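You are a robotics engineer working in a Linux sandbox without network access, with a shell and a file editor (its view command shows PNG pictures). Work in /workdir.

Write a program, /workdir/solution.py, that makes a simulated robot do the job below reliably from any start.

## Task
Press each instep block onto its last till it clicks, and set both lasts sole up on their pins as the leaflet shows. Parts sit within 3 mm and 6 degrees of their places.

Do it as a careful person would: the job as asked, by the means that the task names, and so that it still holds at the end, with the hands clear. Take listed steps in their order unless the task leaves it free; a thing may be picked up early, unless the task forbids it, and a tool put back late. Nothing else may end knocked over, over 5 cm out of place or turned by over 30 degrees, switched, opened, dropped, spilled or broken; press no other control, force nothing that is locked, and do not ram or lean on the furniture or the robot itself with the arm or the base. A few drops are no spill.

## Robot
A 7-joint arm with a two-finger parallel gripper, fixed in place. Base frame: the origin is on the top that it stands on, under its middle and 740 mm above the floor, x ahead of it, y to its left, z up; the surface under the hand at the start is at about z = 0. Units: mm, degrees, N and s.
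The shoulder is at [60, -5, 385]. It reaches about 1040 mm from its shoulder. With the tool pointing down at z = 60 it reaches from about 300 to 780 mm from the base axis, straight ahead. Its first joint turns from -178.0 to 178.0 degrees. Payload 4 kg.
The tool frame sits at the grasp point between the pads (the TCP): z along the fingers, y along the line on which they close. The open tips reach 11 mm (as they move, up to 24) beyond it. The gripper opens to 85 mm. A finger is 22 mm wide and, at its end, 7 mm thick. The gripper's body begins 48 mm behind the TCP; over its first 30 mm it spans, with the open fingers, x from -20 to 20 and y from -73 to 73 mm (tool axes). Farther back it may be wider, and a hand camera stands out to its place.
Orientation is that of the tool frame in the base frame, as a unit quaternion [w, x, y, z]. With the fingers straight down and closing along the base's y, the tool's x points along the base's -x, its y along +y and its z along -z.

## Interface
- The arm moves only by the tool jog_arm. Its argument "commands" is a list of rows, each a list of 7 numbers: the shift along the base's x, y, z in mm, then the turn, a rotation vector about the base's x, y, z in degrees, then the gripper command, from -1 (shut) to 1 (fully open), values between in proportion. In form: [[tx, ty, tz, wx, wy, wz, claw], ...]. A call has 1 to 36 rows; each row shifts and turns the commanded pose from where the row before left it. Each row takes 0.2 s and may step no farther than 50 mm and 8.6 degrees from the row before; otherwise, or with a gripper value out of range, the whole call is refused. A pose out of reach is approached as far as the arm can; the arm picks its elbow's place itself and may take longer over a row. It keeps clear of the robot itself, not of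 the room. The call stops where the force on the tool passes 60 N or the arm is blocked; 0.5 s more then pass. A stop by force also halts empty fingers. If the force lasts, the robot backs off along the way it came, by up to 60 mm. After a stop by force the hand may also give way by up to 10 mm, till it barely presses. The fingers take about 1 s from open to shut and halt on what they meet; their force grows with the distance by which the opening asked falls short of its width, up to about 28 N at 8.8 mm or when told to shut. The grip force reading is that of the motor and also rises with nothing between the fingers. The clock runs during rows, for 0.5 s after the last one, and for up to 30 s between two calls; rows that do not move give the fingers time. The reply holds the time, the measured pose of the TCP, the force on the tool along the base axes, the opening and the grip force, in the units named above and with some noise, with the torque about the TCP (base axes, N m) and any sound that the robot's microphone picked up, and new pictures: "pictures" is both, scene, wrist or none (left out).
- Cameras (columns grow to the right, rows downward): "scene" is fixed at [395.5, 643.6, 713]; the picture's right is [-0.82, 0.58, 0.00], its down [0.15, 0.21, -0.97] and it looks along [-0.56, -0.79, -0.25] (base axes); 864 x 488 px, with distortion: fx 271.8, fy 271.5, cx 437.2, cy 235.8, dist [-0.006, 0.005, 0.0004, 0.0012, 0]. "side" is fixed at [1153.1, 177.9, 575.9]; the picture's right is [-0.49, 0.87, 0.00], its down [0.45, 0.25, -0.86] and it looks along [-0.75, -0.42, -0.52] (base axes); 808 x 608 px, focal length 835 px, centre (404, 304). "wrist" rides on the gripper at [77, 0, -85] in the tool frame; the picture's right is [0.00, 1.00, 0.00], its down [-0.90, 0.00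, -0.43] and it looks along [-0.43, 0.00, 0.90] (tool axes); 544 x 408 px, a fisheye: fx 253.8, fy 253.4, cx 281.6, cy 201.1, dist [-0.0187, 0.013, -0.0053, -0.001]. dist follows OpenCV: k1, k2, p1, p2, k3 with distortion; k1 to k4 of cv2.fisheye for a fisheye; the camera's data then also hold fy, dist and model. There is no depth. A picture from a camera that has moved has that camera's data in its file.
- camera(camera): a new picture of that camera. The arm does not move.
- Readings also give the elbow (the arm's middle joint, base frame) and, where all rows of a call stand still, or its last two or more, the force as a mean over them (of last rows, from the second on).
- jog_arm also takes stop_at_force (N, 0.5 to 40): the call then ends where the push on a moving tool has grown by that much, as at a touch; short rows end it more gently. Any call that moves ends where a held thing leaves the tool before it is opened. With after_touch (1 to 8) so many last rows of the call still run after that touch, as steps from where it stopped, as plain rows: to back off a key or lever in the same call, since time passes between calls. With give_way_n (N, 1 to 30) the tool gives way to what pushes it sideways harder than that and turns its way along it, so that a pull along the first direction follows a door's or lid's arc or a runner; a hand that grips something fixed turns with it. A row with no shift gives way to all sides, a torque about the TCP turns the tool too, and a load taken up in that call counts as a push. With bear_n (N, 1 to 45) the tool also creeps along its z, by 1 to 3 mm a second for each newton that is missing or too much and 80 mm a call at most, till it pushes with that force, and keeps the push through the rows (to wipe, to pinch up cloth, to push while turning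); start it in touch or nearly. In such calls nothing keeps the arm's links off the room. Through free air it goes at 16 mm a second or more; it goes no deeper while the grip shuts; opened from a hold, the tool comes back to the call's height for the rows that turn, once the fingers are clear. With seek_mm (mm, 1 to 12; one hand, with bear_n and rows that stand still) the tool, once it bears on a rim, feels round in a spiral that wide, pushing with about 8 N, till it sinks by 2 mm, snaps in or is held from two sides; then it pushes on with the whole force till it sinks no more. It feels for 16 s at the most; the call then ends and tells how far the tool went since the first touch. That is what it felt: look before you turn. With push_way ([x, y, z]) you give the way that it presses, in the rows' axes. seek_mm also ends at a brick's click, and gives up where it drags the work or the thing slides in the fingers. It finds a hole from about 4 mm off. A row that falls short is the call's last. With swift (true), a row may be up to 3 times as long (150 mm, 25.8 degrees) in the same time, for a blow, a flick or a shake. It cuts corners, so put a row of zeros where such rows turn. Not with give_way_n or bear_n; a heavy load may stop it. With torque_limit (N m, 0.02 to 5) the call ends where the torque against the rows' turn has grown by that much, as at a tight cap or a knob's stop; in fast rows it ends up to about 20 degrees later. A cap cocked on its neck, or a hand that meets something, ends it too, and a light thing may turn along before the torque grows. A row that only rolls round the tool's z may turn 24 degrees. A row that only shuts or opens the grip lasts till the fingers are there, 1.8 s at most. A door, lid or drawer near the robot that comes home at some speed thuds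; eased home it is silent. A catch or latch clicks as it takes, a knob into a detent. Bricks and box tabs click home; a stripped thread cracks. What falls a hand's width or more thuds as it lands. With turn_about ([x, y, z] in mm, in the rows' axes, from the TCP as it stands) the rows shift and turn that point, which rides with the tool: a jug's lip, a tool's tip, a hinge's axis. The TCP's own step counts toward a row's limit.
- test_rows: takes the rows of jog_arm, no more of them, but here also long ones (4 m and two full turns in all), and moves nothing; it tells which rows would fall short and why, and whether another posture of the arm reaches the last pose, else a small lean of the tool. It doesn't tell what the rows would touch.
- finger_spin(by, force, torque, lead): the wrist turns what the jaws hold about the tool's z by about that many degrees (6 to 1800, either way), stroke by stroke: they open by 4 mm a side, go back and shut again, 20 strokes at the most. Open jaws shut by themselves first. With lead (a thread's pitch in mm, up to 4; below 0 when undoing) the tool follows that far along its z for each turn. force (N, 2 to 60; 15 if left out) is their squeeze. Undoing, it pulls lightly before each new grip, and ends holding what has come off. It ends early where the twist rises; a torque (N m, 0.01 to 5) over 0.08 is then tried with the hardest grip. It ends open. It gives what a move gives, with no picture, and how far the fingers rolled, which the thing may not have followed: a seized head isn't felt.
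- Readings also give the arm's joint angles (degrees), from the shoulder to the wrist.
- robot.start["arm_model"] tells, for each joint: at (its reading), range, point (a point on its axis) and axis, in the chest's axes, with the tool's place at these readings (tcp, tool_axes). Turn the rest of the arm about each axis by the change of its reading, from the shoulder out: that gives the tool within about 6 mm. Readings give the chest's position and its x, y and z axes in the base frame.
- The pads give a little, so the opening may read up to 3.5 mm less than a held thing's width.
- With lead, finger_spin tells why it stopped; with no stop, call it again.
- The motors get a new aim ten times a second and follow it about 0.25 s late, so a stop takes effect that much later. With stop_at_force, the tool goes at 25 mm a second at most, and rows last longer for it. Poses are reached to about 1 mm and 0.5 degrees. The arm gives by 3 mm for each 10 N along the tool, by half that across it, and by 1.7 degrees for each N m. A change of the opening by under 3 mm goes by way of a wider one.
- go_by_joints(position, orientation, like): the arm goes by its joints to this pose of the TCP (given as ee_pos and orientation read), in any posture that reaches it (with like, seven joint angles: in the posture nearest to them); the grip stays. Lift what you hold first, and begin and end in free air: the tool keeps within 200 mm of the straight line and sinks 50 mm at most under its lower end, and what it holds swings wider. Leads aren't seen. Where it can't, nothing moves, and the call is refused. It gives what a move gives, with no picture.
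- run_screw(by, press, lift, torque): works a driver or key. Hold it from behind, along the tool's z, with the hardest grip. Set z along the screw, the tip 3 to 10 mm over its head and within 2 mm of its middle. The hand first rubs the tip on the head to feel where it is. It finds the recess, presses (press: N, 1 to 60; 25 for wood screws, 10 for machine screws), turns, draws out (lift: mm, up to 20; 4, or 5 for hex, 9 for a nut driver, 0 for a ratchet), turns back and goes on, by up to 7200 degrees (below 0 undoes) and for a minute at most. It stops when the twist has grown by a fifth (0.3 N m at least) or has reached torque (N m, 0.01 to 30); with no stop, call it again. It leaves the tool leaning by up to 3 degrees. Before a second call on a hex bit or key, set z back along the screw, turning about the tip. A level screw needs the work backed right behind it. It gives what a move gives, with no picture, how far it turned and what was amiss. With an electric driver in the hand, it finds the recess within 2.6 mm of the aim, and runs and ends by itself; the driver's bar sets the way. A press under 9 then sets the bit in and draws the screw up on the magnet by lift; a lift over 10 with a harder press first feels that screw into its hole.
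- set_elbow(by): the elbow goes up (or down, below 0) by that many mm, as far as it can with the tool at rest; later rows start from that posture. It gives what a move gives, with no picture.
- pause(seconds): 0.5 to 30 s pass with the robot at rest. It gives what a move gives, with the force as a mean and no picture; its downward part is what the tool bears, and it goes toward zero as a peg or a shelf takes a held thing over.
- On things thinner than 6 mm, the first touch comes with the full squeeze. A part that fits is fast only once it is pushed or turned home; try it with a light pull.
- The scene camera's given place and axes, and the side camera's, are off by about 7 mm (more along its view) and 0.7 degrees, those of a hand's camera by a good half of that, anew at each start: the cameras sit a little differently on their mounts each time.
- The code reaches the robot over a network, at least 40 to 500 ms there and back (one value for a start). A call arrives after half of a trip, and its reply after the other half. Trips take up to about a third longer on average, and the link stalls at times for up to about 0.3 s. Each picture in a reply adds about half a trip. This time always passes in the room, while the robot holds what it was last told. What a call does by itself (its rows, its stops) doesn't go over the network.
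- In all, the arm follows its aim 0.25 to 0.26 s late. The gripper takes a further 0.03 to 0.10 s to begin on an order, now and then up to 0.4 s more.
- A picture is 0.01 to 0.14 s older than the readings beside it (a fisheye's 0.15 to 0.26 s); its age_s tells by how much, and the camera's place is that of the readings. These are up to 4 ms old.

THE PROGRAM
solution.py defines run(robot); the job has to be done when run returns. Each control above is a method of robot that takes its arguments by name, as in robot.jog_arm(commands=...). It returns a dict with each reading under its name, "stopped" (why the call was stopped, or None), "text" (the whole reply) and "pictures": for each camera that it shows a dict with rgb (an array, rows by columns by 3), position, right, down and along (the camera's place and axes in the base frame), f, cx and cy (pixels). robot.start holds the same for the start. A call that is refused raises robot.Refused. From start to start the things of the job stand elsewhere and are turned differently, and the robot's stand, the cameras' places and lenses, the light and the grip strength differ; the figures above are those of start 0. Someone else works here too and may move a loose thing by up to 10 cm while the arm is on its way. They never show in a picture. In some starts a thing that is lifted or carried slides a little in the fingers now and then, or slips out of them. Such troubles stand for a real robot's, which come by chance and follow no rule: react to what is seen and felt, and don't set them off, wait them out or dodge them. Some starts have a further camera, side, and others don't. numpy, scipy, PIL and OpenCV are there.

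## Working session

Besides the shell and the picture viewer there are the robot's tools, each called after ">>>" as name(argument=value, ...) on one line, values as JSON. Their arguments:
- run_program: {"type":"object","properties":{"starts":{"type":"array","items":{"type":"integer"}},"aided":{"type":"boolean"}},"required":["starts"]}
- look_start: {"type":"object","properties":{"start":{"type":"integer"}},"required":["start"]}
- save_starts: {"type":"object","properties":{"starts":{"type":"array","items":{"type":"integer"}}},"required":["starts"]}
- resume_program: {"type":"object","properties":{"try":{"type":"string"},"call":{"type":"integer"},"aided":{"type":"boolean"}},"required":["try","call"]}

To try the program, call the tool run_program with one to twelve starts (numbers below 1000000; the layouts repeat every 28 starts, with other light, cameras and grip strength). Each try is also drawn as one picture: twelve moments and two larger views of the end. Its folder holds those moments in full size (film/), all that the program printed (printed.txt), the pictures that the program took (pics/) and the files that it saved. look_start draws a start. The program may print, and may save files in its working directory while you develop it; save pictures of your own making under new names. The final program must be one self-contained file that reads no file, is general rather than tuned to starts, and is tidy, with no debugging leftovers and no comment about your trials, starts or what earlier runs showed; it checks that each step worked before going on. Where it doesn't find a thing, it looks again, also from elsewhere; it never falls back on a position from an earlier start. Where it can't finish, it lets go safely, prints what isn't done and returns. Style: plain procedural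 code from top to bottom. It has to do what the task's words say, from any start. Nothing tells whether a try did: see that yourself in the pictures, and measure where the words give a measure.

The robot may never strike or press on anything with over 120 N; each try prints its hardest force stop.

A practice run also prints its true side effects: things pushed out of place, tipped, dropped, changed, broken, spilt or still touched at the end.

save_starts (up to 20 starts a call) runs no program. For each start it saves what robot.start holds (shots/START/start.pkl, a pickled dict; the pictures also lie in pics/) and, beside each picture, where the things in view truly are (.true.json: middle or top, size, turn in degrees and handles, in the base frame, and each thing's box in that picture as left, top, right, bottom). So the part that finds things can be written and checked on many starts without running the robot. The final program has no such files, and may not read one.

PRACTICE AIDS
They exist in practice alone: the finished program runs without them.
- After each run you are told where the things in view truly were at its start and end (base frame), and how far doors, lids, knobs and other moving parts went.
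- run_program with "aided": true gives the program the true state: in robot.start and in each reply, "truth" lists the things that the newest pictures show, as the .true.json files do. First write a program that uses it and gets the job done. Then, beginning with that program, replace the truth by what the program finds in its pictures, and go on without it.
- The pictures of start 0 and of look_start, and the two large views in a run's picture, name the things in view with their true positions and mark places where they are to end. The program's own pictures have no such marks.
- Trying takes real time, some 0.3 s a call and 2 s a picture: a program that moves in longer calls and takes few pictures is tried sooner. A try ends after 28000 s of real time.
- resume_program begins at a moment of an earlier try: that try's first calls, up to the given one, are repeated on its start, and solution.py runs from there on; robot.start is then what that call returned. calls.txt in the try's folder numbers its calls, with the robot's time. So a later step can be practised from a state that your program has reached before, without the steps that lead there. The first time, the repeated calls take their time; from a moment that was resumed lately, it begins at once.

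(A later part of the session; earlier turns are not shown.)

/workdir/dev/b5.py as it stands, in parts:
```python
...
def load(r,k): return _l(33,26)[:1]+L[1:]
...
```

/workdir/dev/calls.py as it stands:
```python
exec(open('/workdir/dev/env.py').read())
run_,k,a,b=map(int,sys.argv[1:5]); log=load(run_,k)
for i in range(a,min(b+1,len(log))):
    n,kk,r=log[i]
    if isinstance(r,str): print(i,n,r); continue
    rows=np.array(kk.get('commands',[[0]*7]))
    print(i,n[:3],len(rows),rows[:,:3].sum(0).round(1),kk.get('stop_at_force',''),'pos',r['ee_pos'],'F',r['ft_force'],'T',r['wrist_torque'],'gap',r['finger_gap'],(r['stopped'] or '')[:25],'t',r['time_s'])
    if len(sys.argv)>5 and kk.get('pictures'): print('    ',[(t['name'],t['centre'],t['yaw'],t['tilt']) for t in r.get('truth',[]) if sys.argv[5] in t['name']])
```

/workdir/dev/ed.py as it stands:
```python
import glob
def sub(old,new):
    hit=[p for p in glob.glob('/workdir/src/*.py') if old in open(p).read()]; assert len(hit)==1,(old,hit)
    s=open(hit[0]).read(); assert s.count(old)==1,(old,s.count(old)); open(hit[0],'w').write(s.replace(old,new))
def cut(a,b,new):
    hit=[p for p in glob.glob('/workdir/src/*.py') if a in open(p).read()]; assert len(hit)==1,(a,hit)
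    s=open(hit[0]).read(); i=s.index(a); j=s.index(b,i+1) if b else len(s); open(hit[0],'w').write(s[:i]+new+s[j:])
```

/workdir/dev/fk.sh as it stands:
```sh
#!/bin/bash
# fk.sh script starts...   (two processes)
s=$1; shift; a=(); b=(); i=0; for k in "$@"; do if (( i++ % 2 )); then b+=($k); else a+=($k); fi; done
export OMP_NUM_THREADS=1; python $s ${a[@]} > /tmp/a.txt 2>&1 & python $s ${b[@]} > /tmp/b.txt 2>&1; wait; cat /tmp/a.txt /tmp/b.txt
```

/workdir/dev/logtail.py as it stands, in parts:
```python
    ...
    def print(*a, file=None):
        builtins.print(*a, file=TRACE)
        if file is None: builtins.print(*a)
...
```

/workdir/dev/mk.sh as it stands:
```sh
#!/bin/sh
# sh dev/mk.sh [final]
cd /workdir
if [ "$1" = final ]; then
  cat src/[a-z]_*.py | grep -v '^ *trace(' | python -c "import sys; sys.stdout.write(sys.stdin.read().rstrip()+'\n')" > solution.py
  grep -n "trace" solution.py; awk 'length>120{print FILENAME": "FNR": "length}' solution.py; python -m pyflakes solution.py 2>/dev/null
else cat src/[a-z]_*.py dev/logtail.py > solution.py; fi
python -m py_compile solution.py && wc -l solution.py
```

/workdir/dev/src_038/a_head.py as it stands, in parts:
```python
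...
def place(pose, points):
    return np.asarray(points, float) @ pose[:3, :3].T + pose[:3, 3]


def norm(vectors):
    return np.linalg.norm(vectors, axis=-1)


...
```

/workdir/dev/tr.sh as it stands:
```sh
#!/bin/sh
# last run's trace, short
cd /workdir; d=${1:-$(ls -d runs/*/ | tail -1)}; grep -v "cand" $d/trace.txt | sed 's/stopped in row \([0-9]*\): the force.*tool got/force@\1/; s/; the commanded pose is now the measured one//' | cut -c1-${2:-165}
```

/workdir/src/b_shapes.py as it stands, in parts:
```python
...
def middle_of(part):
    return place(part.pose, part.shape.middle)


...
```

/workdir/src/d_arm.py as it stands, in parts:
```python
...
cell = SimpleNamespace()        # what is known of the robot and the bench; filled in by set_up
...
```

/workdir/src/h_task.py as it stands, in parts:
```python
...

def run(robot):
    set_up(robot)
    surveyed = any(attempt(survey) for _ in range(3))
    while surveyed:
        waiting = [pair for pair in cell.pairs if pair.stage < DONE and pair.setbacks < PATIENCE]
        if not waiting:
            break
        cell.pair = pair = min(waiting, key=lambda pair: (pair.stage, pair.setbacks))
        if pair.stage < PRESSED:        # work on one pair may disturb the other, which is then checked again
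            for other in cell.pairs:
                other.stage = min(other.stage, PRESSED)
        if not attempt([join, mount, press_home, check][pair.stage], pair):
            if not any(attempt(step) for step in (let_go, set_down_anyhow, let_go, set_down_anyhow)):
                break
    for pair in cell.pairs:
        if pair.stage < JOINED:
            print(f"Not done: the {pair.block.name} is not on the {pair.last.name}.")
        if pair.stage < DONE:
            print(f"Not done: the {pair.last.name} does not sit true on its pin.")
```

```bash
cd /workdir; cat > /tmp/e.py <<'EOF'
exec(open('/workdir/dev/ed.py').read())
sub('''def run(robot):
''','''def precedence(pair):
    """The pair that has come less far goes first, then the luckier one, then the one nearer to the stand's front."""
    distance = np.inf if pair.last.astray else norm(middle_of(pair.last) - place(cell.stand, [100, 0, 0]))
    return pair.stage, pair.setbacks, distance


def run(robot):
''')
sub('''min(waiting, key=lambda pair: (pair.stage, pair.setbacks))''','''min(waiting, key=precedence)''')
EOF
python /tmp/e.py; (time bash dev/fk.sh dev/fake.py $(seq 0 27)) > /tmp/all.txt 2>&1; cat /tmp/all.txt
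```

```text
0 L26/134 L40/134 L26/109 -153 L29/167 L26/109 -153 L33/167 calls 88 gj 16 top 0 carry 2810 off 0 margin 19  17s
2 move yellow br226 L10/58 L35/129 L36/134 L23/109 -153 L39/167 L23/109 -153 L34/167 calls 110 gj 25 top 0 carry 2955 off 0 margin 13  27s
4 L28/129 move left r326 L25/61 L37/134 L32/109 -153 L28/167 L21/109 -153 L36/167 calls 118 gj 33 top 0 carry 3121 off 0 margin 8  27s
6 L11/129 move left r801 L21/69 L33/129 L38/138 -153 L31/167 L24/122 -153 L28/167 calls 103 gj 18 top 0 carry 2967 off 0 margin 6  25s
8 L18/129 move right r269 L19/63 move blue br804 DRAG search L39/131 L32/109 -153 L29/167 L21/109 -153 L35/167 calls 118 gj 26 top 0 carry 3082 off 0 margin 13  29s
10 move right r256 L25/143 L19/129 move left r654 L5/61 move yellow br252 L9/58 L42/134 L23/109 -153 L32/167 L28/109 -153 L28/167 calls 132 gj 28 top 0 carry 3394 off 0 margin 8  29s
12 L24/134 move right r265 L12/60 L45/134 L19/109 -153 L42/167 L41/109 -153 L34/167 calls 109 gj 23 top 0 carry 2894 off 0 margin 8  26s
14 move blue br780 L26/122 L18/134 move left r697 L26/67 L28/129 JOINTS -153 JOINTS L40/109 -153 L51/209 calls 128 gj 34 top 201 carry 3339 off 0 margin 8  108s
16 move blue br832 L16/69 L23/134 move yellow br259 L8/58 L37/134 L35/139 -153 L32/167 L29/109 -153 L29/167 calls 114 gj 19 top 0 carry 3678 off 0 margin 10  34s
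18 L31/134 move left r575 L9/66 move yellow br259 L8/58 L37/134 L39/139 -153 L32/167 L22/109 -153 L42/167 calls 123 gj 26 top 0 carry 3553 off 0 margin 6  30s
20 move right r689 L25/84 move blue br274 L10/146 L34/134 move left r332 L38/63 move yellow br730 L8/58 L25/129 L19/109 -153 L40/167 L29/109 -153 L43/177 calls 151 gj 35 top 0 carry 3351 off 0 margin 14  38s
22 L33/129 L38/134 L26/109 -153 L33/167 L22/109 -153 L28/167 calls 87 gj 15 top 0 carry 2955 off 0 margin 13  20s
24 L32/134 move yellow br275 L9/58 L36/134 L35/139 -153 L45/167 L25/109 -153 L28/167 calls 104 gj 19 top 0 carry 3307 off 0 margin 8  25s
26 move yellow br257 L9/58 L35/134 move right r249 L18/79 move blue br793 L13/85 L22/129 L46/139 -153 L40/167 L24/164 -153 L31/167 calls 140 gj 33 top 0 carry 4010 off 0 margin 9  41s
1 L28/129 move yellow br263 L9/58 L37/134 L44/139 -153 L36/167 L24/109 -153 L28/167 calls 110 gj 25 top 0 carry 3290 off 0 margin 10  24s
3 L32/134 move left r760 L14/60 move yellow br271 L8/58 L35/134 L40/139 -153 L33/167 L22/109 -153 L43/167 calls 117 gj 22 top 0 carry 3587 off 0 margin 13  29s
5 move right r275 L24/91 L38/129 move yellow br241 L11/58 L38/134 L30/109 -153 L42/167 L20/109 -153 L35/167 calls 124 gj 27 top 0 carry 3400 off 0 margin 11  30s
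7 move right r368 L18/138 move blue br798 L14/60 L31/129 L37/134 L23/109 -153 L30/167 L25/109 -153 L28/167 calls 121 gj 27 top 0 carry 3083 off 0 margin 16  28s
9 L23/131 L31/134 L27/109 -153 L33/167 L23/109 -153 L29/167 calls 87 gj 14 top 0 carry 2792 off 0 margin 11  18s
11 move blue br766 L18/59 L22/134 L30/134 L28/109 -153 L30/167 L25/109 -153 L44/167 calls 101 gj 20 top 0 carry 2852 off 0 margin 10  37s
13 L28/134 move right r340 L26/61 move blue br758 L13/58 L36/134 L41/133 -153 L28/167 L21/109 -153 L34/167 calls 127 gj 32 top 0 carry 3756 off 0 margin 8  33s
15 move right r398 L17/88 move blue br755 L19/95 L35/134 L28/131 L39/138 -153 L33/167 L23/164 -153 L35/167 calls 114 gj 19 top 0 carry 4081 off 0 margin 6  54s
17 L27/134 L35/134 L28/109 -153 L35/167 L42/181 -153 L35/209 calls 96 gj 20 top 0 carry 3453 off 0 margin 14  52s
19 move blue br798 L12/59 L22/134 move yellow br265 L13/58 L30/134 L34/139 -153 L43/167 L32/109 -153 L29/167 calls 118 gj 22 top 0 carry 3698 off 0 margin 9  37s
21 L20/129 move right r265 L13/60 move blue br833 L19/60 L21/129 L30/122 -153 L28/167 L32/109 -153 L42/176 calls 114 gj 21 top 0 carry 2923 off 0 margin 15  31s
23 move right r341 L13/85 L45/134 move yellow br246 L9/59 L38/134 L48/109 -153 L44/167 L23/123 -153 L35/167 calls 125 gj 28 top 0 carry 3438 off 0 margin 8  44s
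25 move right r272 L25/182 move blue br764 L9/58 L43/134 move yellow br254 L33/135 L15/129 L26/109 -153 L43/167 L50/181 -153 L46/189 calls 134 gj 28 top 0 carry 4390 off 0 margin 11  34s
27 move yellow br240 L13/59 L31/134 L32/134 L46/156 -153 L42/167 L25/109 -153 L34/167 calls 99 gj 15 top 0 carry 4149 off 0 margin 10  49s

real	8m22.230s
user	15m54.101s
sys	0m2.223s
```

```bash
cd /workdir; sh dev/mk.sh
```

```text
1839 solution.py
```

>>> run_program(starts=[5621,5622,5623,5624,5627,5642,5639,5644,5645,5629,5653,5648], aided=true)

```text
start 5621: the program ran to its end; ended at 569 s after 217 calls; force stops 0; side effects: none; picture: runs/040_start5621/film.png
truly, at the start (base frame, mm): left last middle [701.0, 279.0, 34.0], turned 29.0 degrees; right last middle [324.0, 18.0, 34.0], turned -89.0 degrees; yellow instep block middle [638.0, 66.0, 16.0], turned -79.0 degrees; blue instep block middle [758.0, 454.0, 16.0], turned -96.0 degrees
truly, at the end (base frame, mm): left last middle [622.0, 180.0, 87.0], turned 46.0 degrees; right last middle [536.0, 94.0, 87.0], turned 45.0 degrees; yellow instep block middle [625.0, 175.0, 68.0], turned 46.0 degrees; blue instep block middle [541.0, 91.0, 68.0], turned 45.0 degrees; last leaflet middle [754.0, -63.0, 133.0], turned -134.0 degrees
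join: the blue block slipped out of the fingers
join: the blue block slipped out of the fingers
calls 217 pics 33 cpu 63 sim 568.6

start 5622: the program ran to its end; ended at 1076 s after 381 calls; force stops 0; side effects: none; picture: runs/040_start5622/film.png
truly, at the start (base frame, mm): left last middle [541.0, 104.0, 34.0], turned 12.0 degrees; right last middle [251.0, -250.0, 34.0], turned -94.0 degrees; yellow instep block middle [73.0, -354.0, 16.0], turned -138.0 degrees; blue instep block middle [665.0, 209.0, 16.0], turned -95.0 degrees; last leaflet middle [555.0, -268.0, 133.0], turned -135.0 degrees
truly, at the end (base frame, mm): left last middle [408.0, -34.0, 87.0], turned 46.0 degrees; right last middle [324.0, -118.0, 87.0], turned 45.0 degrees; yellow instep block middle [412.0, -38.0, 68.0], turned 46.0 degrees; blue instep block middle [328.0, -122.0, 68.0], turned 45.0 degrees; last leaflet middle [555.0, -268.0, 133.0], turned -135.0 degrees
join: the blue block slipped out of the fingers
join: the left last slipped out of the fingers
join: the blue block slipped out of the fingers
join: the blue block slipped out of the fingers
mount: the right last cannot be made out in the fingers
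mount: the right last slipped out of the fingers
mount: the right last slipped out of the fingers
mount: the right last slipped out of the fingers
calls 381 pics 58 cpu 131 sim 1075.7

start 5623: the program ran to its end; ended at 2884 s after 950 calls; force stops 0; side effects: none; picture: runs/040_start5623/film.png
truly, at the start (base frame, mm): left last middle [255.0, 560.0, 34.0], turned 66.0 degrees; right last middle [378.0, 127.0, 34.0], turned 142.0 degrees; yellow instep block middle [298.0, -68.0, 16.0], turned 179.0 degrees; blue instep block middle [137.0, 681.0, 16.0], turned 178.0 degrees; last leaflet middle [578.0, 361.0, 133.0], turned -90.0 degrees
truly, at the end (base frame, mm): left last middle [313.0, 365.0, 87.0], turned 90.0 degrees; right last middle [489.0, -30.0, 34.0], turned -2.0 degrees; yellow instep block middle [318.0, 363.0, 68.0], turned 90.0 degrees; blue instep block middle [490.0, -82.0, 85.0], turned -3.0 degrees; last leaflet middle [578.0, 361.0, 133.0], turned -90.0 degrees; sealed talc tin middle [595.0, 705.0, 60.0], turned -78.0 degrees
join: the right last is no longer where it was
join: the blue block slipped out of the fingers
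mount: the left last slipped out of the fingers
mount: the left last slipped out of the fingers
mount: the left last slipped out of the fingers
mount: the left last slipped out of the fingers
mount: the right last slipped out of the fingers
mount: the right last slipped out of the fingers
mount: the right last slid in the fingers
let_go: the blue block popped off its last
join: the blue block is no longer where it was
join: the blue block cannot be moved to a better place
join: the blue block is no longer where it was
join: the blue block is no longer where it was
join: the blue block is no longer where it was
join: the blue block is no longer where it was
join: the blue block is no longer where it was
join: the blue block is no longer where it was
join: the blue block is no longer where it was
join: the blue block is no longer where it was
join: the blue block cannot be moved to a better place
join: the blue block is no longer where it was
join: the blue block cannot be moved to a better place
join: the blue block cannot be moved to a better place
Not done: the blue block is not on the right last.
Not done: the right last does not sit true on its pin.
calls 950 pics 170 cpu 537 sim 2883.5

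start 5624: the program ran to its end; ended at 478 s after 189 calls; force stops 0; side effects: none; picture: runs/040_start5624/film.png
truly, at the start (base frame, mm): left last middle [595.0, 169.0, 34.0], turned 62.0 degrees; right last middle [400.0, -141.0, 34.0], turned 123.0 degrees; yellow instep block middle [157.0, -258.0, 16.0], turned -152.0 degrees; blue instep block middle [664.0, 329.0, 16.0], turned 41.0 degrees; last leaflet middle [628.0, -197.0, 133.0], turned -135.0 degrees
truly, at the end (base frame, mm): left last middle [480.0, 38.0, 87.0], turned 46.0 degrees; right last middle [396.0, -46.0, 87.0], turned 46.0 degrees; yellow instep block middle [483.0, 33.0, 68.0], turned 46.0 degrees; blue instep block middle [400.0, -50.0, 68.0], turned 46.0 degrees; last leaflet middle [628.0, -197.0, 133.0], turned -135.0 degrees; sealed talc tin middle [919.0, 78.0, 60.0], turned -123.0 degrees
calls 189 pics 26 cpu 51 sim 478.1

start 5627: the program ran to its end; ended at 908 s after 305 calls; force stops 0; side effects: none; picture: runs/040_start5627/film.png
truly, at the start (base frame, mm): left last middle [295.0, 460.0, 34.0], turned -123.0 degrees; right last middle [359.0, 46.0, 34.0], turned -32.0 degrees; yellow instep block middle [236.0, -164.0, 16.0], turned 165.0 degrees; blue instep block middle [343.0, 643.0, 16.0], turned -151.0 degrees; last leaflet middle [559.0, 341.0, 133.0], turned -91.0 degrees
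truly, at the end (base frame, mm): left last middle [313.0, 365.0, 87.0], turned 90.0 degrees; right last middle [313.0, 246.0, 87.0], turned 91.0 degrees; yellow instep block middle [318.0, 364.0, 68.0], turned 90.0 degrees; blue instep block middle [318.0, 247.0, 68.0], turned 91.0 degrees; last leaflet middle [559.0, 341.0, 133.0], turned -91.0 degrees; sealed talc tin middle [595.0, 705.0, 60.0], turned -78.0 degrees
join: the yellow block slipped out of the fingers
mount: the right last slid in the fingers
mount: the left last slipped out of the fingers
calls 305 pics 45 cpu 133 sim 907.5

start 5642: the program ran to its end; ended at 832 s after 265 calls; force stops 0; side effects: none; picture: runs/040_start5642/film.png
truly, at the start (base frame, mm): left last middle [275.0, 663.0, 34.0], turned -92.0 degrees; right last middle [333.0, 370.0, 34.0], turned -34.0 degrees; yellow instep block middle [41.0, 310.0, 16.0], turned -82.0 degrees; blue instep block middle [549.0, 607.0, 16.0], turned -2.0 degrees
truly, at the end (base frame, mm): left last middle [338.0, 461.0, 87.0], turned 45.0 degrees; right last middle [253.0, 377.0, 87.0], turned 45.0 degrees; yellow instep block middle [341.0, 457.0, 68.0], turned 45.0 degrees; blue instep block middle [258.0, 374.0, 68.0], turned 45.0 degrees; last leaflet middle [489.0, 252.0, 133.0], turned -133.0 degrees
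join: the hand was stopped: stopped in row 8: the force on the tool changed by as much as was asked; the commanded pose now lies on the row's line, as far along as the tool got
mount: no room to turn the right last over
mount: no room to turn the right last over
calls 265 pics 41 cpu 325 sim 831.7

start 5639: the program ran to its end; ended at 904 s after 308 calls; force stops 0; side effects: none; picture: runs/040_start5639/film.png
truly, at the start (base frame, mm): left last middle [307.0, 505.0, 34.0], turned -148.0 degrees; right last middle [372.0, 248.0, 34.0], turned 18.0 degrees; yellow instep block middle [386.0, -65.0, 16.0], turned -143.0 degrees; blue instep block middle [271.0, 737.0, 16.0], turned 96.0 degrees
truly, at the end (base frame, mm): left last middle [313.0, 365.0, 87.0], turned 91.0 degrees; right last middle [313.0, 246.0, 87.0], turned 90.0 degrees; yellow instep block middle [318.0, 364.0, 68.0], turned 91.0 degrees; blue instep block middle [318.0, 247.0, 68.0], turned 90.0 degrees; last leaflet middle [565.0, 376.0, 133.0], turned -95.0 degrees; sealed talc tin middle [595.0, 705.0, 60.0], turned -78.0 degrees
join: the blue block slipped out of the fingers
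join: the blue block slipped out of the fingers
join: the blue block slipped out of the fingers
mount: the yellow block popped off its last
join: the left last slid in the fingers
join: the yellow block is no longer where it was
calls 308 pics 51 cpu 117 sim 904.0

start 5644: the program ran to its end; ended at 666 s after 251 calls; force stops 0; side effects: none; picture: runs/040_start5644/film.png
truly, at the start (base frame, mm): left last middle [633.0, 313.0, 34.0], turned 131.0 degrees; right last middle [491.0, 27.0, 34.0], turned -17.0 degrees; yellow instep block middle [196.0, -221.0, 16.0], turned 178.0 degrees; blue instep block middle [723.0, 503.0, 16.0], turned -13.0 degrees
truly, at the end (base frame, mm): left last middle [514.0, 143.0, 87.0], turned 45.0 degrees; right last middle [430.0, 59.0, 87.0], turned 45.0 degrees; yellow instep block middle [517.0, 138.0, 68.0], turned 45.0 degrees; blue instep block middle [434.0, 55.0, 68.0], turned 44.0 degrees; last leaflet middle [692.0, -52.0, 133.0], turned -134.0 degrees; sealed talc tin middle [955.0, 184.0, 60.0], turned -123.0 degrees
join: the blue block slipped out of the fingers
mount: the left last slipped out of the fingers
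calls 251 pics 38 cpu 69 sim 665.8

start 5645: the program ran to its end; ended at 865 s after 290 calls; force stops 0; side effects: none; picture: runs/040_start5645/film.png
truly, at the start (base frame, mm): left last middle [256.0, 497.0, 34.0], turned 100.0 degrees; right last middle [392.0, 149.0, 34.0], turned -164.0 degrees; yellow instep block middle [461.0, -100.0, 16.0], turned 153.0 degrees; blue instep block middle [366.0, 617.0, 16.0], turned -10.0 degrees
truly, at the end (base frame, mm): left last middle [313.0, 365.0, 87.0], turned 90.0 degrees; right last middle [313.0, 246.0, 87.0], turned 90.0 degrees; yellow instep block middle [318.0, 364.0, 68.0], turned 91.0 degrees; blue instep block middle [318.0, 247.0, 68.0], turned 90.0 degrees; last leaflet middle [565.0, 401.0, 133.0], turned -90.0 degrees
mount: the right last slipped out of the fingers
mount: the left last slipped out of the fingers
mount: the left last slipped out of the fingers
calls 290 pics 44 cpu 118 sim 864.9

start 5629: the program ran to its end; ended at 740 s after 285 calls; force stops 0; side effects: none; picture: runs/040_start5629/film.png
truly, at the start (base frame, mm): left last middle [525.0, 200.0, 34.0], turned 69.0 degrees; right last middle [333.0, -152.0, 34.0], turned -62.0 degrees; yellow instep block middle [168.0, -240.0, 16.0], turned -115.0 degrees; blue instep block middle [511.0, 19.0, 16.0], turned 137.0 degrees; last leaflet middle [555.0, -192.0, 133.0], turned -134.0 degrees; sealed talc tin middle [884.0, 113.0, 60.0], turned -123.0 degrees
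truly, at the end (base frame, mm): left last middle [444.0, 72.0, 87.0], turned 45.0 degrees; right last middle [360.0, -12.0, 87.0], turned 45.0 degrees; yellow instep block middle [447.0, 68.0, 68.0], turned 45.0 degrees; blue instep block middle [364.0, -15.0, 68.0], turned 45.0 degrees; last leaflet middle [555.0, -192.0, 133.0], turned -134.0 degrees; sealed talc tin middle [884.0, 113.0, 60.0], turned -123.0 degrees
join: the yellow block slipped out of the fingers
join: the yellow block slipped out of the fingers
calls 285 pics 45 cpu 75 sim 739.9

start 5653: the program ran to its end; ended at 737 s after 268 calls; force stops 0; side effects: none; picture: runs/040_start5653/film.png
truly, at the start (base frame, mm): left last middle [529.0, -18.0, 34.0], turned -131.0 degrees; right last middle [196.0, -235.0, 34.0], turned -130.0 degrees; yellow instep block middle [28.0, -251.0, 16.0], turned 169.0 degrees; blue instep block middle [800.0, -187.0, 16.0], turned -56.0 degrees
truly, at the end (base frame, mm): left last middle [465.0, -213.0, 87.0], turned 0.0 degrees; right last middle [346.0, -213.0, 87.0], turned 0.0 degrees; yellow instep block middle [464.0, -218.0, 68.0], turned 0.0 degrees; blue instep block middle [347.0, -218.0, 68.0], turned 0.0 degrees; last leaflet middle [365.0, -458.0, 133.0], turned -178.0 degrees; sealed talc tin middle [805.0, -495.0, 60.0], turned -168.0 degrees
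join: the right last slid in the fingers
let_go: the right last slipped out of the fingers
join: the blue block slipped out of the fingers
join: the blue block slipped out of the fingers
mount: the hand was stopped: stopped in row 3: the force on the tool changed by as much as was asked; the commanded pose now lies on the row's line, as far along as the tool got
calls 268 pics 44 cpu 82 sim 736.5

start 5648: the program ran to its end; ended at 1030 s after 371 calls; force stops 0; side effects: none; picture: runs/040_start5648/film.png
truly, at the start (base frame, mm): left last middle [260.0, 265.0, 34.0], turned 166.0 degrees; right last middle [639.0, 373.0, 34.0], turned -131.0 degrees; yellow instep block middle [766.0, 188.0, 16.0], turned 28.0 degrees; blue instep block middle [87.0, 274.0, 16.0], turned 132.0 degrees
truly, at the end (base frame, mm): left last middle [435.0, 313.0, 87.0], turned -180.0 degrees; right last middle [554.0, 313.0, 87.0], turned 180.0 degrees; yellow instep block middle [436.0, 318.0, 68.0], turned -180.0 degrees; blue instep block middle [553.0, 318.0, 68.0], turned 180.0 degrees; last leaflet middle [495.0, 584.0, 133.0], turned 0.0 degrees; sealed talc tin middle [95.0, 595.0, 60.0], turned 12.0 degrees
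mount: the left last slipped out of the fingers
mount: the right last slipped out of the fingers
mount: the left last slipped out of the fingers
calls 371 pics 53 cpu 124 sim 1029.7
```

```bash
cd /workdir; sh dev/tr.sh runs/040_start5623 | cut -c1-190 | grep -n "" | sed -n '/popped off/,$p' | head -70;  sh dev/tr.sh runs/040_start5623 | cut -c1-190 | grep -B22 "popped off"
```

```text
197:let_go: the blue block popped off its last
198:  494 STEP set_down_anyhow
199:  496 -- jog_arm force@24 [] 48.9
200:  498 STEP join blue
201:  504 block blue 0 2226 0.06 0.86
202:  529 drag blue block [ 0.83  0.25 -0.5 ] [-140.95  -51.3 ]
203:  535 track blue block 0.18 [592. 707.  27.] err [101.7 789.2 -58.4] yaw 17.0 tilt 39.0/0
204:  535 track blue block 0.19 [596. 705.  28.] err [106.4 787.5 -57.5] yaw 16.0 tilt 25.9/0
205:join: the blue block is no longer where it was
206:  535 STEP let_go
207:  537 STEP join blue
208:  562 turn blue block (0.44, 0, 0.9) (-0.6, 0, -0.8) 0
209:  562 turn blue block (0.44, 0, 0.9) (0.82, 0, -0.57) 0
210:  562 turn blue block (0.44, 0, 0.9) (0, 0.7, -0.7) 0
211:  562 turn blue block (0.44, 0, 0.9) (0, -0.7, -0.7) 0
212:join: the blue block cannot be moved to a better place
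213:  562 STEP let_go
214:  563 STEP join blue
215:  589 turn blue block (0.14, -0.88, 0.45) (-0.6, 0, -0.8) 0
216:  589 turn blue block (0.14, -0.88, 0.45) (0.82, 0, -0.57) 0
217:  589 turn blue block (0.14, -0.88, 0.45) (0, 0.7, -0.7) 0
218:  589 turn blue block (0.14, -0.88, 0.45) (0, -0.7, -0.7) 222
219:  589 drag blue block [ 0.79  0.34 -0.5 ] [-140.95  -51.3 ]
220:  594 track blue block 0.23 [585. 697.  26.] err [ 95.2 778.5 -58.7] yaw 6.6 tilt 92.7/0
221:  594 track blue block 0.20 [594. 704.  26.] err [104.  786.2 -58.8] yaw 5.6 tilt 101.0/0
222:join: the blue block is no longer where it was
223:  594 STEP let_go
224:  596 STEP join blue
225:  621 turn blue block (0.14, -0.88, 0.45) (-0.6, 0, -0.8) 0
226:  621 turn blue block (0.14, -0.88, 0.45) (0.82, 0, -0.57) 0
227:  621 turn blue block (0.14, -0.88, 0.45) (0, 0.7, -0.7) 0
228:  621 turn blue block (0.14, -0.88, 0.45) (0, -0.7, -0.7) 219
229:  621 drag blue block [ 0.81  0.32 -0.5 ] [-150.    0.]
230:  626 track blue block 0.27 [589. 705.  25.] err [ 98.9 787.2 -59.7] yaw 33.0 tilt 108.1/0
231:  626 track blue block 0.19 [593. 704.  28.] err [102.8 786.4 -57.3] yaw 28.3 tilt 99.4/0
232:join: the blue block is no longer where it was
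233:  626 STEP let_go
234:  628 STEP join blue
235:  653 turn blue block (0.44, 0, 0.9) (-0.6, 0, -0.8) 0
236:  653 turn blue block (0.44, 0, 0.9) (0.82, 0, -0.57) 0
237:  653 turn blue block (0.44, 0, 0.9) (0, 0.7, -0.7) 0
238:  653 turn blue block (0.44, 0, 0.9) (0, -0.7, -0.7) 0
239:  662 track blue block 0.00 [585. 708.   3.] err [ 94.8 790.2 -81.6] yaw 144.6 tilt 175.4/0
240:  662 track blue block 0.00 [585. 708.   3.] err [ 94.8 790.2 -81.6] yaw 144.6 tilt 175.4/0
241:join: the blue block is no longer where it was
242:  662 STEP let_go
243:  664 STEP join blue
244:  687 turn blue block (0.44, 0, 0.9) (-0.6, 0, -0.8) 0
245:  687 turn blue block (0.44, 0, 0.9) (0.82, 0, -0.57) 0
246:  687 turn blue block (0.44, 0, 0.9) (0, 0.7, -0.7) 0
247:  687 turn blue block (0.44, 0, 0.9) (0, -0.7, -0.7) 0
248:  692 track blue block 0.00 [584. 707.   4.] err [ 94.  788.9 -80.9] yaw 147.8 tilt 175.2/0
249:  692 track blue block 0.00 [584. 707.   4.] err [ 94.  788.9 -80.9] yaw 147.8 tilt 175.2/0
250:join: the blue block is no longer where it was
251:  692 STEP let_go
252:  694 STEP join blue
253:  720 turn blue block (0.44, 0, 0.9) (-0.6, 0, -0.8) 0
254:  720 turn blue block (0.44, 0, 0.9) (0.82, 0, -0.57) 0
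255:  720 turn blue block (0.44, 0, 0.9) (0, 0.7, -0.7) 0
256:  720 turn blue block (0.44, 0, 0.9) (0, -0.7, -0.7) 0
257:  725 track blue block 0.00 [585. 709.   3.] err [ 94.8 791.3 -81.5] yaw 143.3 tilt 175.2/0
258:  725 track blue block 0.00 [585. 709.   3.] err [ 94.8 791.3 -81.5] yaw 143.3 tilt 175.2/0
259:join: the blue block is no longer where it was
260:  725 STEP let_go
261:  727 STEP join blue
262:  752 turn blue block (0.44, 0, 0.9) (-0.6, 0, -0.8) 0
263:  752 turn blue block (0.44, 0, 0.9) (0.82, 0, -0.57) 0
264:  752 turn blue block (0.44, 0, 0.9) (0, 0.7, -0.7) 0
265:  752 turn blue block (0.44, 0, 0.9) (0, -0.7, -0.7) 0
266:  757 track blue block 0.00 [585. 708.   4.] err [ 95.  790.1 -81.3] yaw 146.2 tilt 175.6/0
  449 block blue 1 987 0.96 0.01
  449 turn right last (0, -0.97, 0.23) (0, 0.52, -0.85) 0
  449 turn right last (0, -0.97, 0.23) (0, -0.52, -0.85) 222
  454 track right last 0.92 [488. -15.  26.] err [-0.3  0.2 -0.6] yaw -169.7 tilt 102.3/104
  454 block blue 1 2385 0.96 0.0
  458 gap 69.0
  459 level 15 88.36
  461 grip right last 0.78 [489. -29.  81.] err [-0.   0.6 -0.5] yaw -0.0 tilt 29.9/32 [-0.14  0.39 -0.33  1.57 -0.49 -0.86] 1 True
  466 -- jog_arm force@5 [] 69.0
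  466 touch 0.22
  480 check right last 0.00 [314. 246.  86.] err [-169.5  295.4   52.7] yaw -148.0 tilt 176.0/0 0.0 [ 0. -0. -0. -0.  0. -0.]
  480 block blue 1 4294 0.96 0.01
  485 track right last 0.88 [482. -48.  35.] err [-0.6  0.8  0.3] yaw 0.1 tilt 0.0/0
  485 block blue 1 5774 0.98 0.0
  489 gap 57.3
  490 level 24 109.7
  492 grip right last 0.60 [483.   1. 130.] err [-0.3 -0.2  1.5] yaw 73.5 tilt 88.1/88 [-1.85 -0.57 29.97 -0.38 -1.71 -7.04] 1 True
mount: the right last slid in the fingers
  492 STEP let_go
  493 grip right last 0.63 [483.   1. 130.] err [-0.3 -0.2  1.5] yaw 72.8 tilt 88.0/88 [-0.04 -0.05 -0.06  0.11 -0.11 -0.06] 1 True
  493 level 19 115.53
  494 -- jog_arm None ['heard: pop'] 48.9
let_go: the blue block popped off its last
```

View /workdir/runs/040_start5623/film.png

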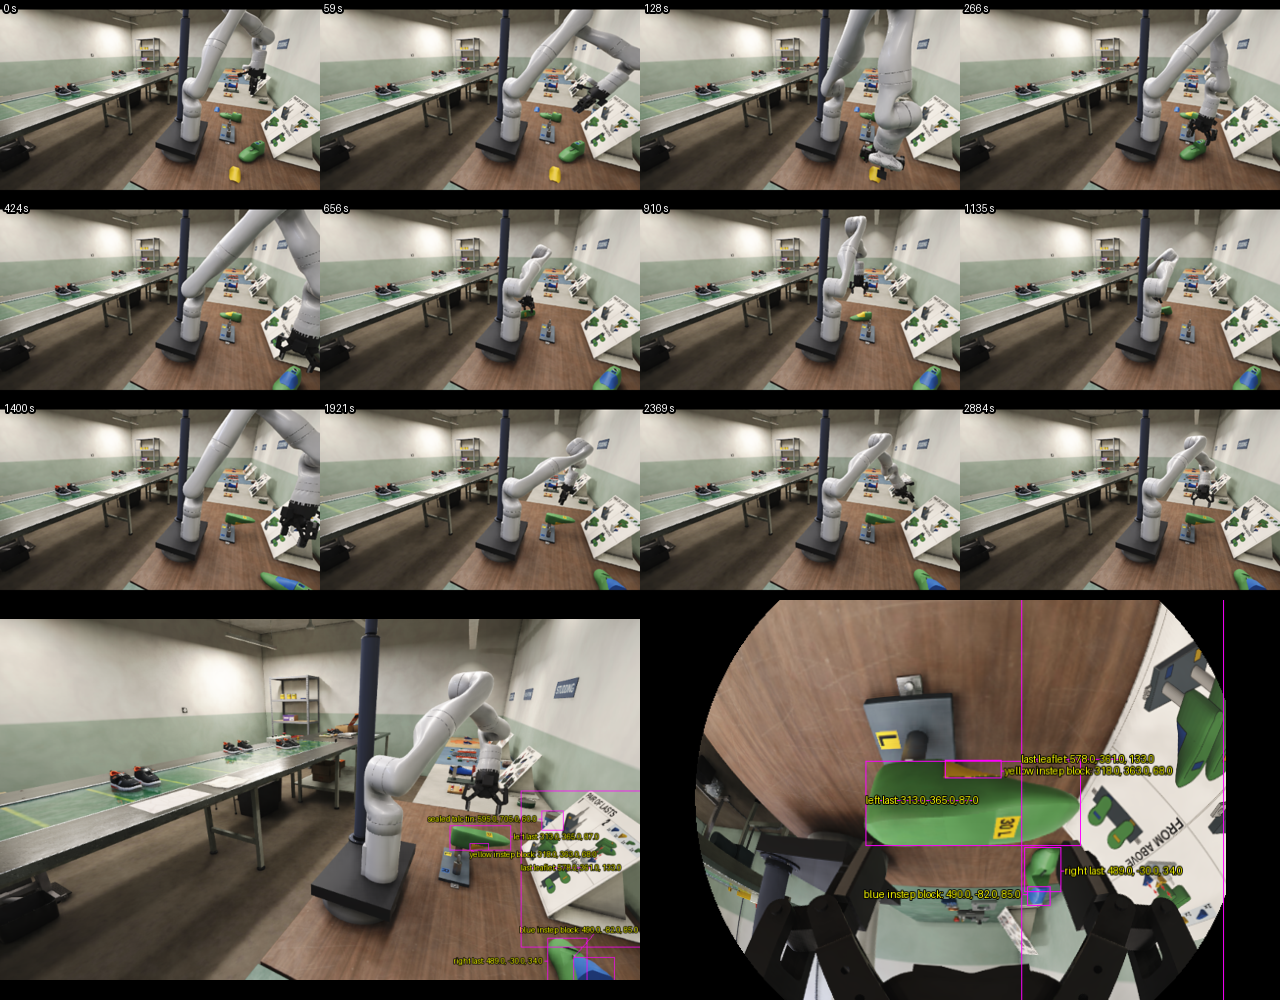

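```bash
cd /workdir; cat dev/pv.py; python - <<'EOF'
import pickle
log=pickle.load(open('/workdir/runs/040_start5623/log.pkl','rb'))
print([i for i in range(490,600) if log[i][1].get('pictures')])
EOF
grep -n cand runs/040_start5623/trace.txt | sed -n '/ 5[0-9][0-9] cand/p' | cut -c1-170 | head -40; OMP_NUM_THREADS=1 python dev/calls.py 40 5623 490 500 | cut -c1-200
```

```text
exec(open('/workdir/dev/env.py').read())
# pv.py RUN START:call ... : wrist pictures
ims=[]
for a in sys.argv[2:]:
    k,c=map(int,a.split(':')); V=logviews(load(int(sys.argv[1]),k)); ims.append(plain(min(V,key=lambda v:abs(v.call-c)),txt=f's{k}'))
sheet(ims,3)
[492, 493, 501, 504, 506, 510, 512, 519, 521, 523, 526, 529, 535, 542, 544, 548, 551, 555, 562, 566, 569, 575, 578, 582, 589, 594]
224:  504 cand right last 0.61 [489. -30.  35.] err [0.3 0.  0.3] yaw -0.3 tilt 0.0/0
225:  504 cand right last 0.61 [489. -30.  35.] err [0.3 0.  0.3] yaw -0.3 tilt 0.0/0
226:  504 cand right last 0.61 [489. -30.  35.] err [0.3 0.  0.3] yaw -0.3 tilt 0.0/0
227:  504 cand right last 0.61 [489. -30.  35.] err [0.3 0.  0.3] yaw -0.3 tilt 0.0/0
229:  510 cand blue block 0.83 [ 217. -556.   16.] err [-272.9 -474.2  -69.2] yaw 169.5 tilt 8.4/0
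230:  510 cand blue block 0.68 [ 212. -552.   16.] err [-277.6 -470.3  -69.2] yaw 132.5 tilt 0.0/0
231:  510 cand blue block 0.79 [ 256. -489.   53.] err [-233.9 -407.4  -32.5] yaw 165.1 tilt 10.2/0
232:  519 cand blue block 0.79 [ 229. -525.   29.] err [-261.1 -442.8  -55.9] yaw -62.6 tilt 69.9/0
233:  519 cand blue block 0.70 [ 229. -526.   28.] err [-261.1 -444.3  -56.7] yaw -153.4 tilt 11.9/0
234:  519 cand blue block 0.80 [ 234. -466.   66.] err [-256.3 -383.7  -19.1] yaw -30.6 tilt 60.5/0
235:  529 cand blue block 0.57 [605. 707.  15.] err [114.8 788.6 -69.5] yaw -12.2 tilt 115.8/0
236:  529 cand blue block 0.62 [596. 706.  27.] err [106.1 788.3 -57.8] yaw 12.0 tilt 18.2/0
237:  529 cand blue block 0.53 [563. 704.  50.] err [ 73.3 785.8 -35. ] yaw -38.5 tilt 89.4/0
244:  551 cand blue block 0.40 [607. 705.  15.] err [117.3 787.2 -69.8] yaw -154.5 tilt 100.9/0
245:  551 cand blue block 0.42 [608. 706.  15.] err [117.4 787.5 -69.5] yaw -156.9 tilt 99.0/0
246:  551 cand blue block 0.43 [606. 705.  15.] err [115.6 787.2 -69.7] yaw -16.5 tilt 105.0/0
247:  551 cand blue block 0.29 [586. 721.  41.] err [ 95.9 802.9 -44.3] yaw -87.3 tilt 90.3/0
248:  551 cand blue block 0.47 [563. 688.  25.] err [ 73.1 769.5 -59.7] yaw 103.3 tilt 145.4/0
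249:  551 cand blue block 0.49 [596. 706.  24.] err [105.7 787.8 -61.2] yaw -30.5 tilt 99.8/0
250:  551 cand blue block 0.45 [595. 706.  25.] err [104.7 788.1 -60.4] yaw -33.2 tilt 99.0/0
251:  551 cand blue block 0.31 [552. 718.  64.] err [ 62.4 799.8 -20.6] yaw -86.3 tilt 90.1/0
252:  551 cand blue block 0.41 [543. 709.  40.] err [ 52.7 790.9 -44.9] yaw 66.2 tilt 163.8/0
253:  562 cand blue block 0.67 [589. 698.   4.] err [ 99.3 779.9 -81.3] yaw 107.8 tilt 175.4/0
254:  562 cand blue block 0.65 [576. 692.  15.] err [ 86.2 773.9 -69.9] yaw 103.5 tilt 173.3/0
255:  562 cand blue block 0.57 [550. 674.  40.] err [ 60.2 755.5 -45.1] yaw 109.7 tilt 169.7/0
263:  569 cand blue block 0.34 [592. 707.  19.] err [102.2 789.1 -65.8] yaw -24.0 tilt 20.7/0
264:  569 cand blue block 0.39 [582. 719.  65.] err [ 92.1 801.3 -19.7] yaw 106.2 tilt 90.0/0
265:  578 cand blue block 0.38 [602. 705.  17.] err [111.9 787.5 -67.8] yaw -31.7 tilt 110.7/0
266:  578 cand blue block 0.27 [593. 722.  15.] err [102.7 804.1 -70.3] yaw 93.6 tilt 150.1/0
267:  578 cand blue block 0.28 [602. 717.   5.] err [112.5 799.3 -80. ] yaw 97.5 tilt 161.4/0
268:  578 cand blue block 0.36 [637. 708.   4.] err [147.2 790.2 -81.2] yaw -144.7 tilt 148.7/0
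269:  578 cand blue block 0.27 [611. 708.  15.] err [120.8 790.2 -70.3] yaw 13.7 tilt 103.2/0
270:  578 cand blue block 0.35 [610. 706.  15.] err [119.8 787.8 -69.6] yaw -151.9 tilt 98.8/0
271:  578 cand blue block 0.34 [601. 705.  18.] err [111.1 787.5 -67. ] yaw -30.9 tilt 110.1/0
272:  578 cand blue block 0.42 [601. 705.  17.] err [110.6 787.4 -67.9] yaw -36.8 tilt 111.6/0
273:  578 cand blue block 0.46 [594. 705.  26.] err [104.2 787.2 -58.7] yaw -19.1 tilt 101.1/0
274:  578 cand blue block 0.36 [592. 719.  13.] err [102.1 800.4 -71.4] yaw 96.9 tilt 158.3/0
275:  578 cand blue block 0.23 [590. 727.  27.] err [100.  809.1 -57.7] yaw 82.1 tilt 126.0/0
276:  578 cand blue block 0.40 [594. 693.  12.] err [104.  775.  -72.4] yaw 94.5 tilt 161.8/0
277:  578 cand blue block 0.40 [594. 693.  12.] err [103.9 775.3 -72.4] yaw 94.0 tilt 162.5/0
490 jog 6 [ 0.4  0.8 34.8]  pos [498.8, -60.3, 61.3] F [0.0, 0.5, -2.9] T [-0.05, -0.03, 0.0] gap 57.3  t 1442.7
491 jog 27 [-10.1  37.8  48.4]  pos [490.1, -21.6, 108.7] F [-0.4, -0.3, -2.6] T [-0.08, -0.02, -0.02] gap 51.0  t 1449.1
492 jog 2 [0. 0. 0.]  pos [490.1, -21.6, 108.7] F [-0.3, 1.2, -2.8] T [-0.06, 0.0, -0.03] gap 51.0  t 1450.4
493 jog 2 [0. 0. 0.]  pos [490.1, -21.6, 108.7] F [-0.2, -0.6, -3.0] T [-0.08, 0.0, 0.01] gap 51.0  t 1452.0
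494 jog 22 [  0.5 -30.5 -16.8]  pos [490.8, -51.8, 93.0] F [0.6, -0.3, -0.6] T [-0.01, 0.04, 0.01] gap 48.9  t 1459.2
495 jog 9 [ -0.8 -58.2  43.9]  pos [489.3, -109.5, 136.5] F [0.4, -0.1, -0.3] T [0.0, 0.02, 0.02] gap 48.9  t 1461.9
496 jog 36 [  0.    0.  -71.2] 4 pos [488.6, -109.6, 92.8] F [0.2, 0.7, 0.4] T [0.0, -0.05, -0.03] gap 48.9 stopped in row 24: the fo t 1467.6
497 jog 7 [0. 0. 0.]  pos [488.6, -109.6, 92.7] F [-0.6, -0.4, 0.5] T [0.03, 0.0, 0.0] gap 85.3  t 1470.4
498 jog 12 [ 3.8 33.7 72.4]  pos [493.6, -75.3, 164.1] F [0.6, 0.2, -0.2] T [-0.01, 0.02, 0.02] gap 85.3  t 1473.7
499 go_ 1 [0 0 0]  pos [481.6, -114.8, 155.4] F [0.0, 0.6, 0.2] T [0.0, -0.03, 0.01] gap 85.3  t 1476.4
500 go_ 1 [0 0 0]  pos [490.0, -177.1, 216.5] F [1.1, 0.6, 1.0] T [0.01, 0.01, -0.01] gap 85.3  t 1478.9
```

```bash
cd /workdir; OMP_NUM_THREADS=1 python dev/pv.py 40 5623:501 5623:504 5623:506 5623:526 5623:529 5623:535
```

```text
(no output)
```

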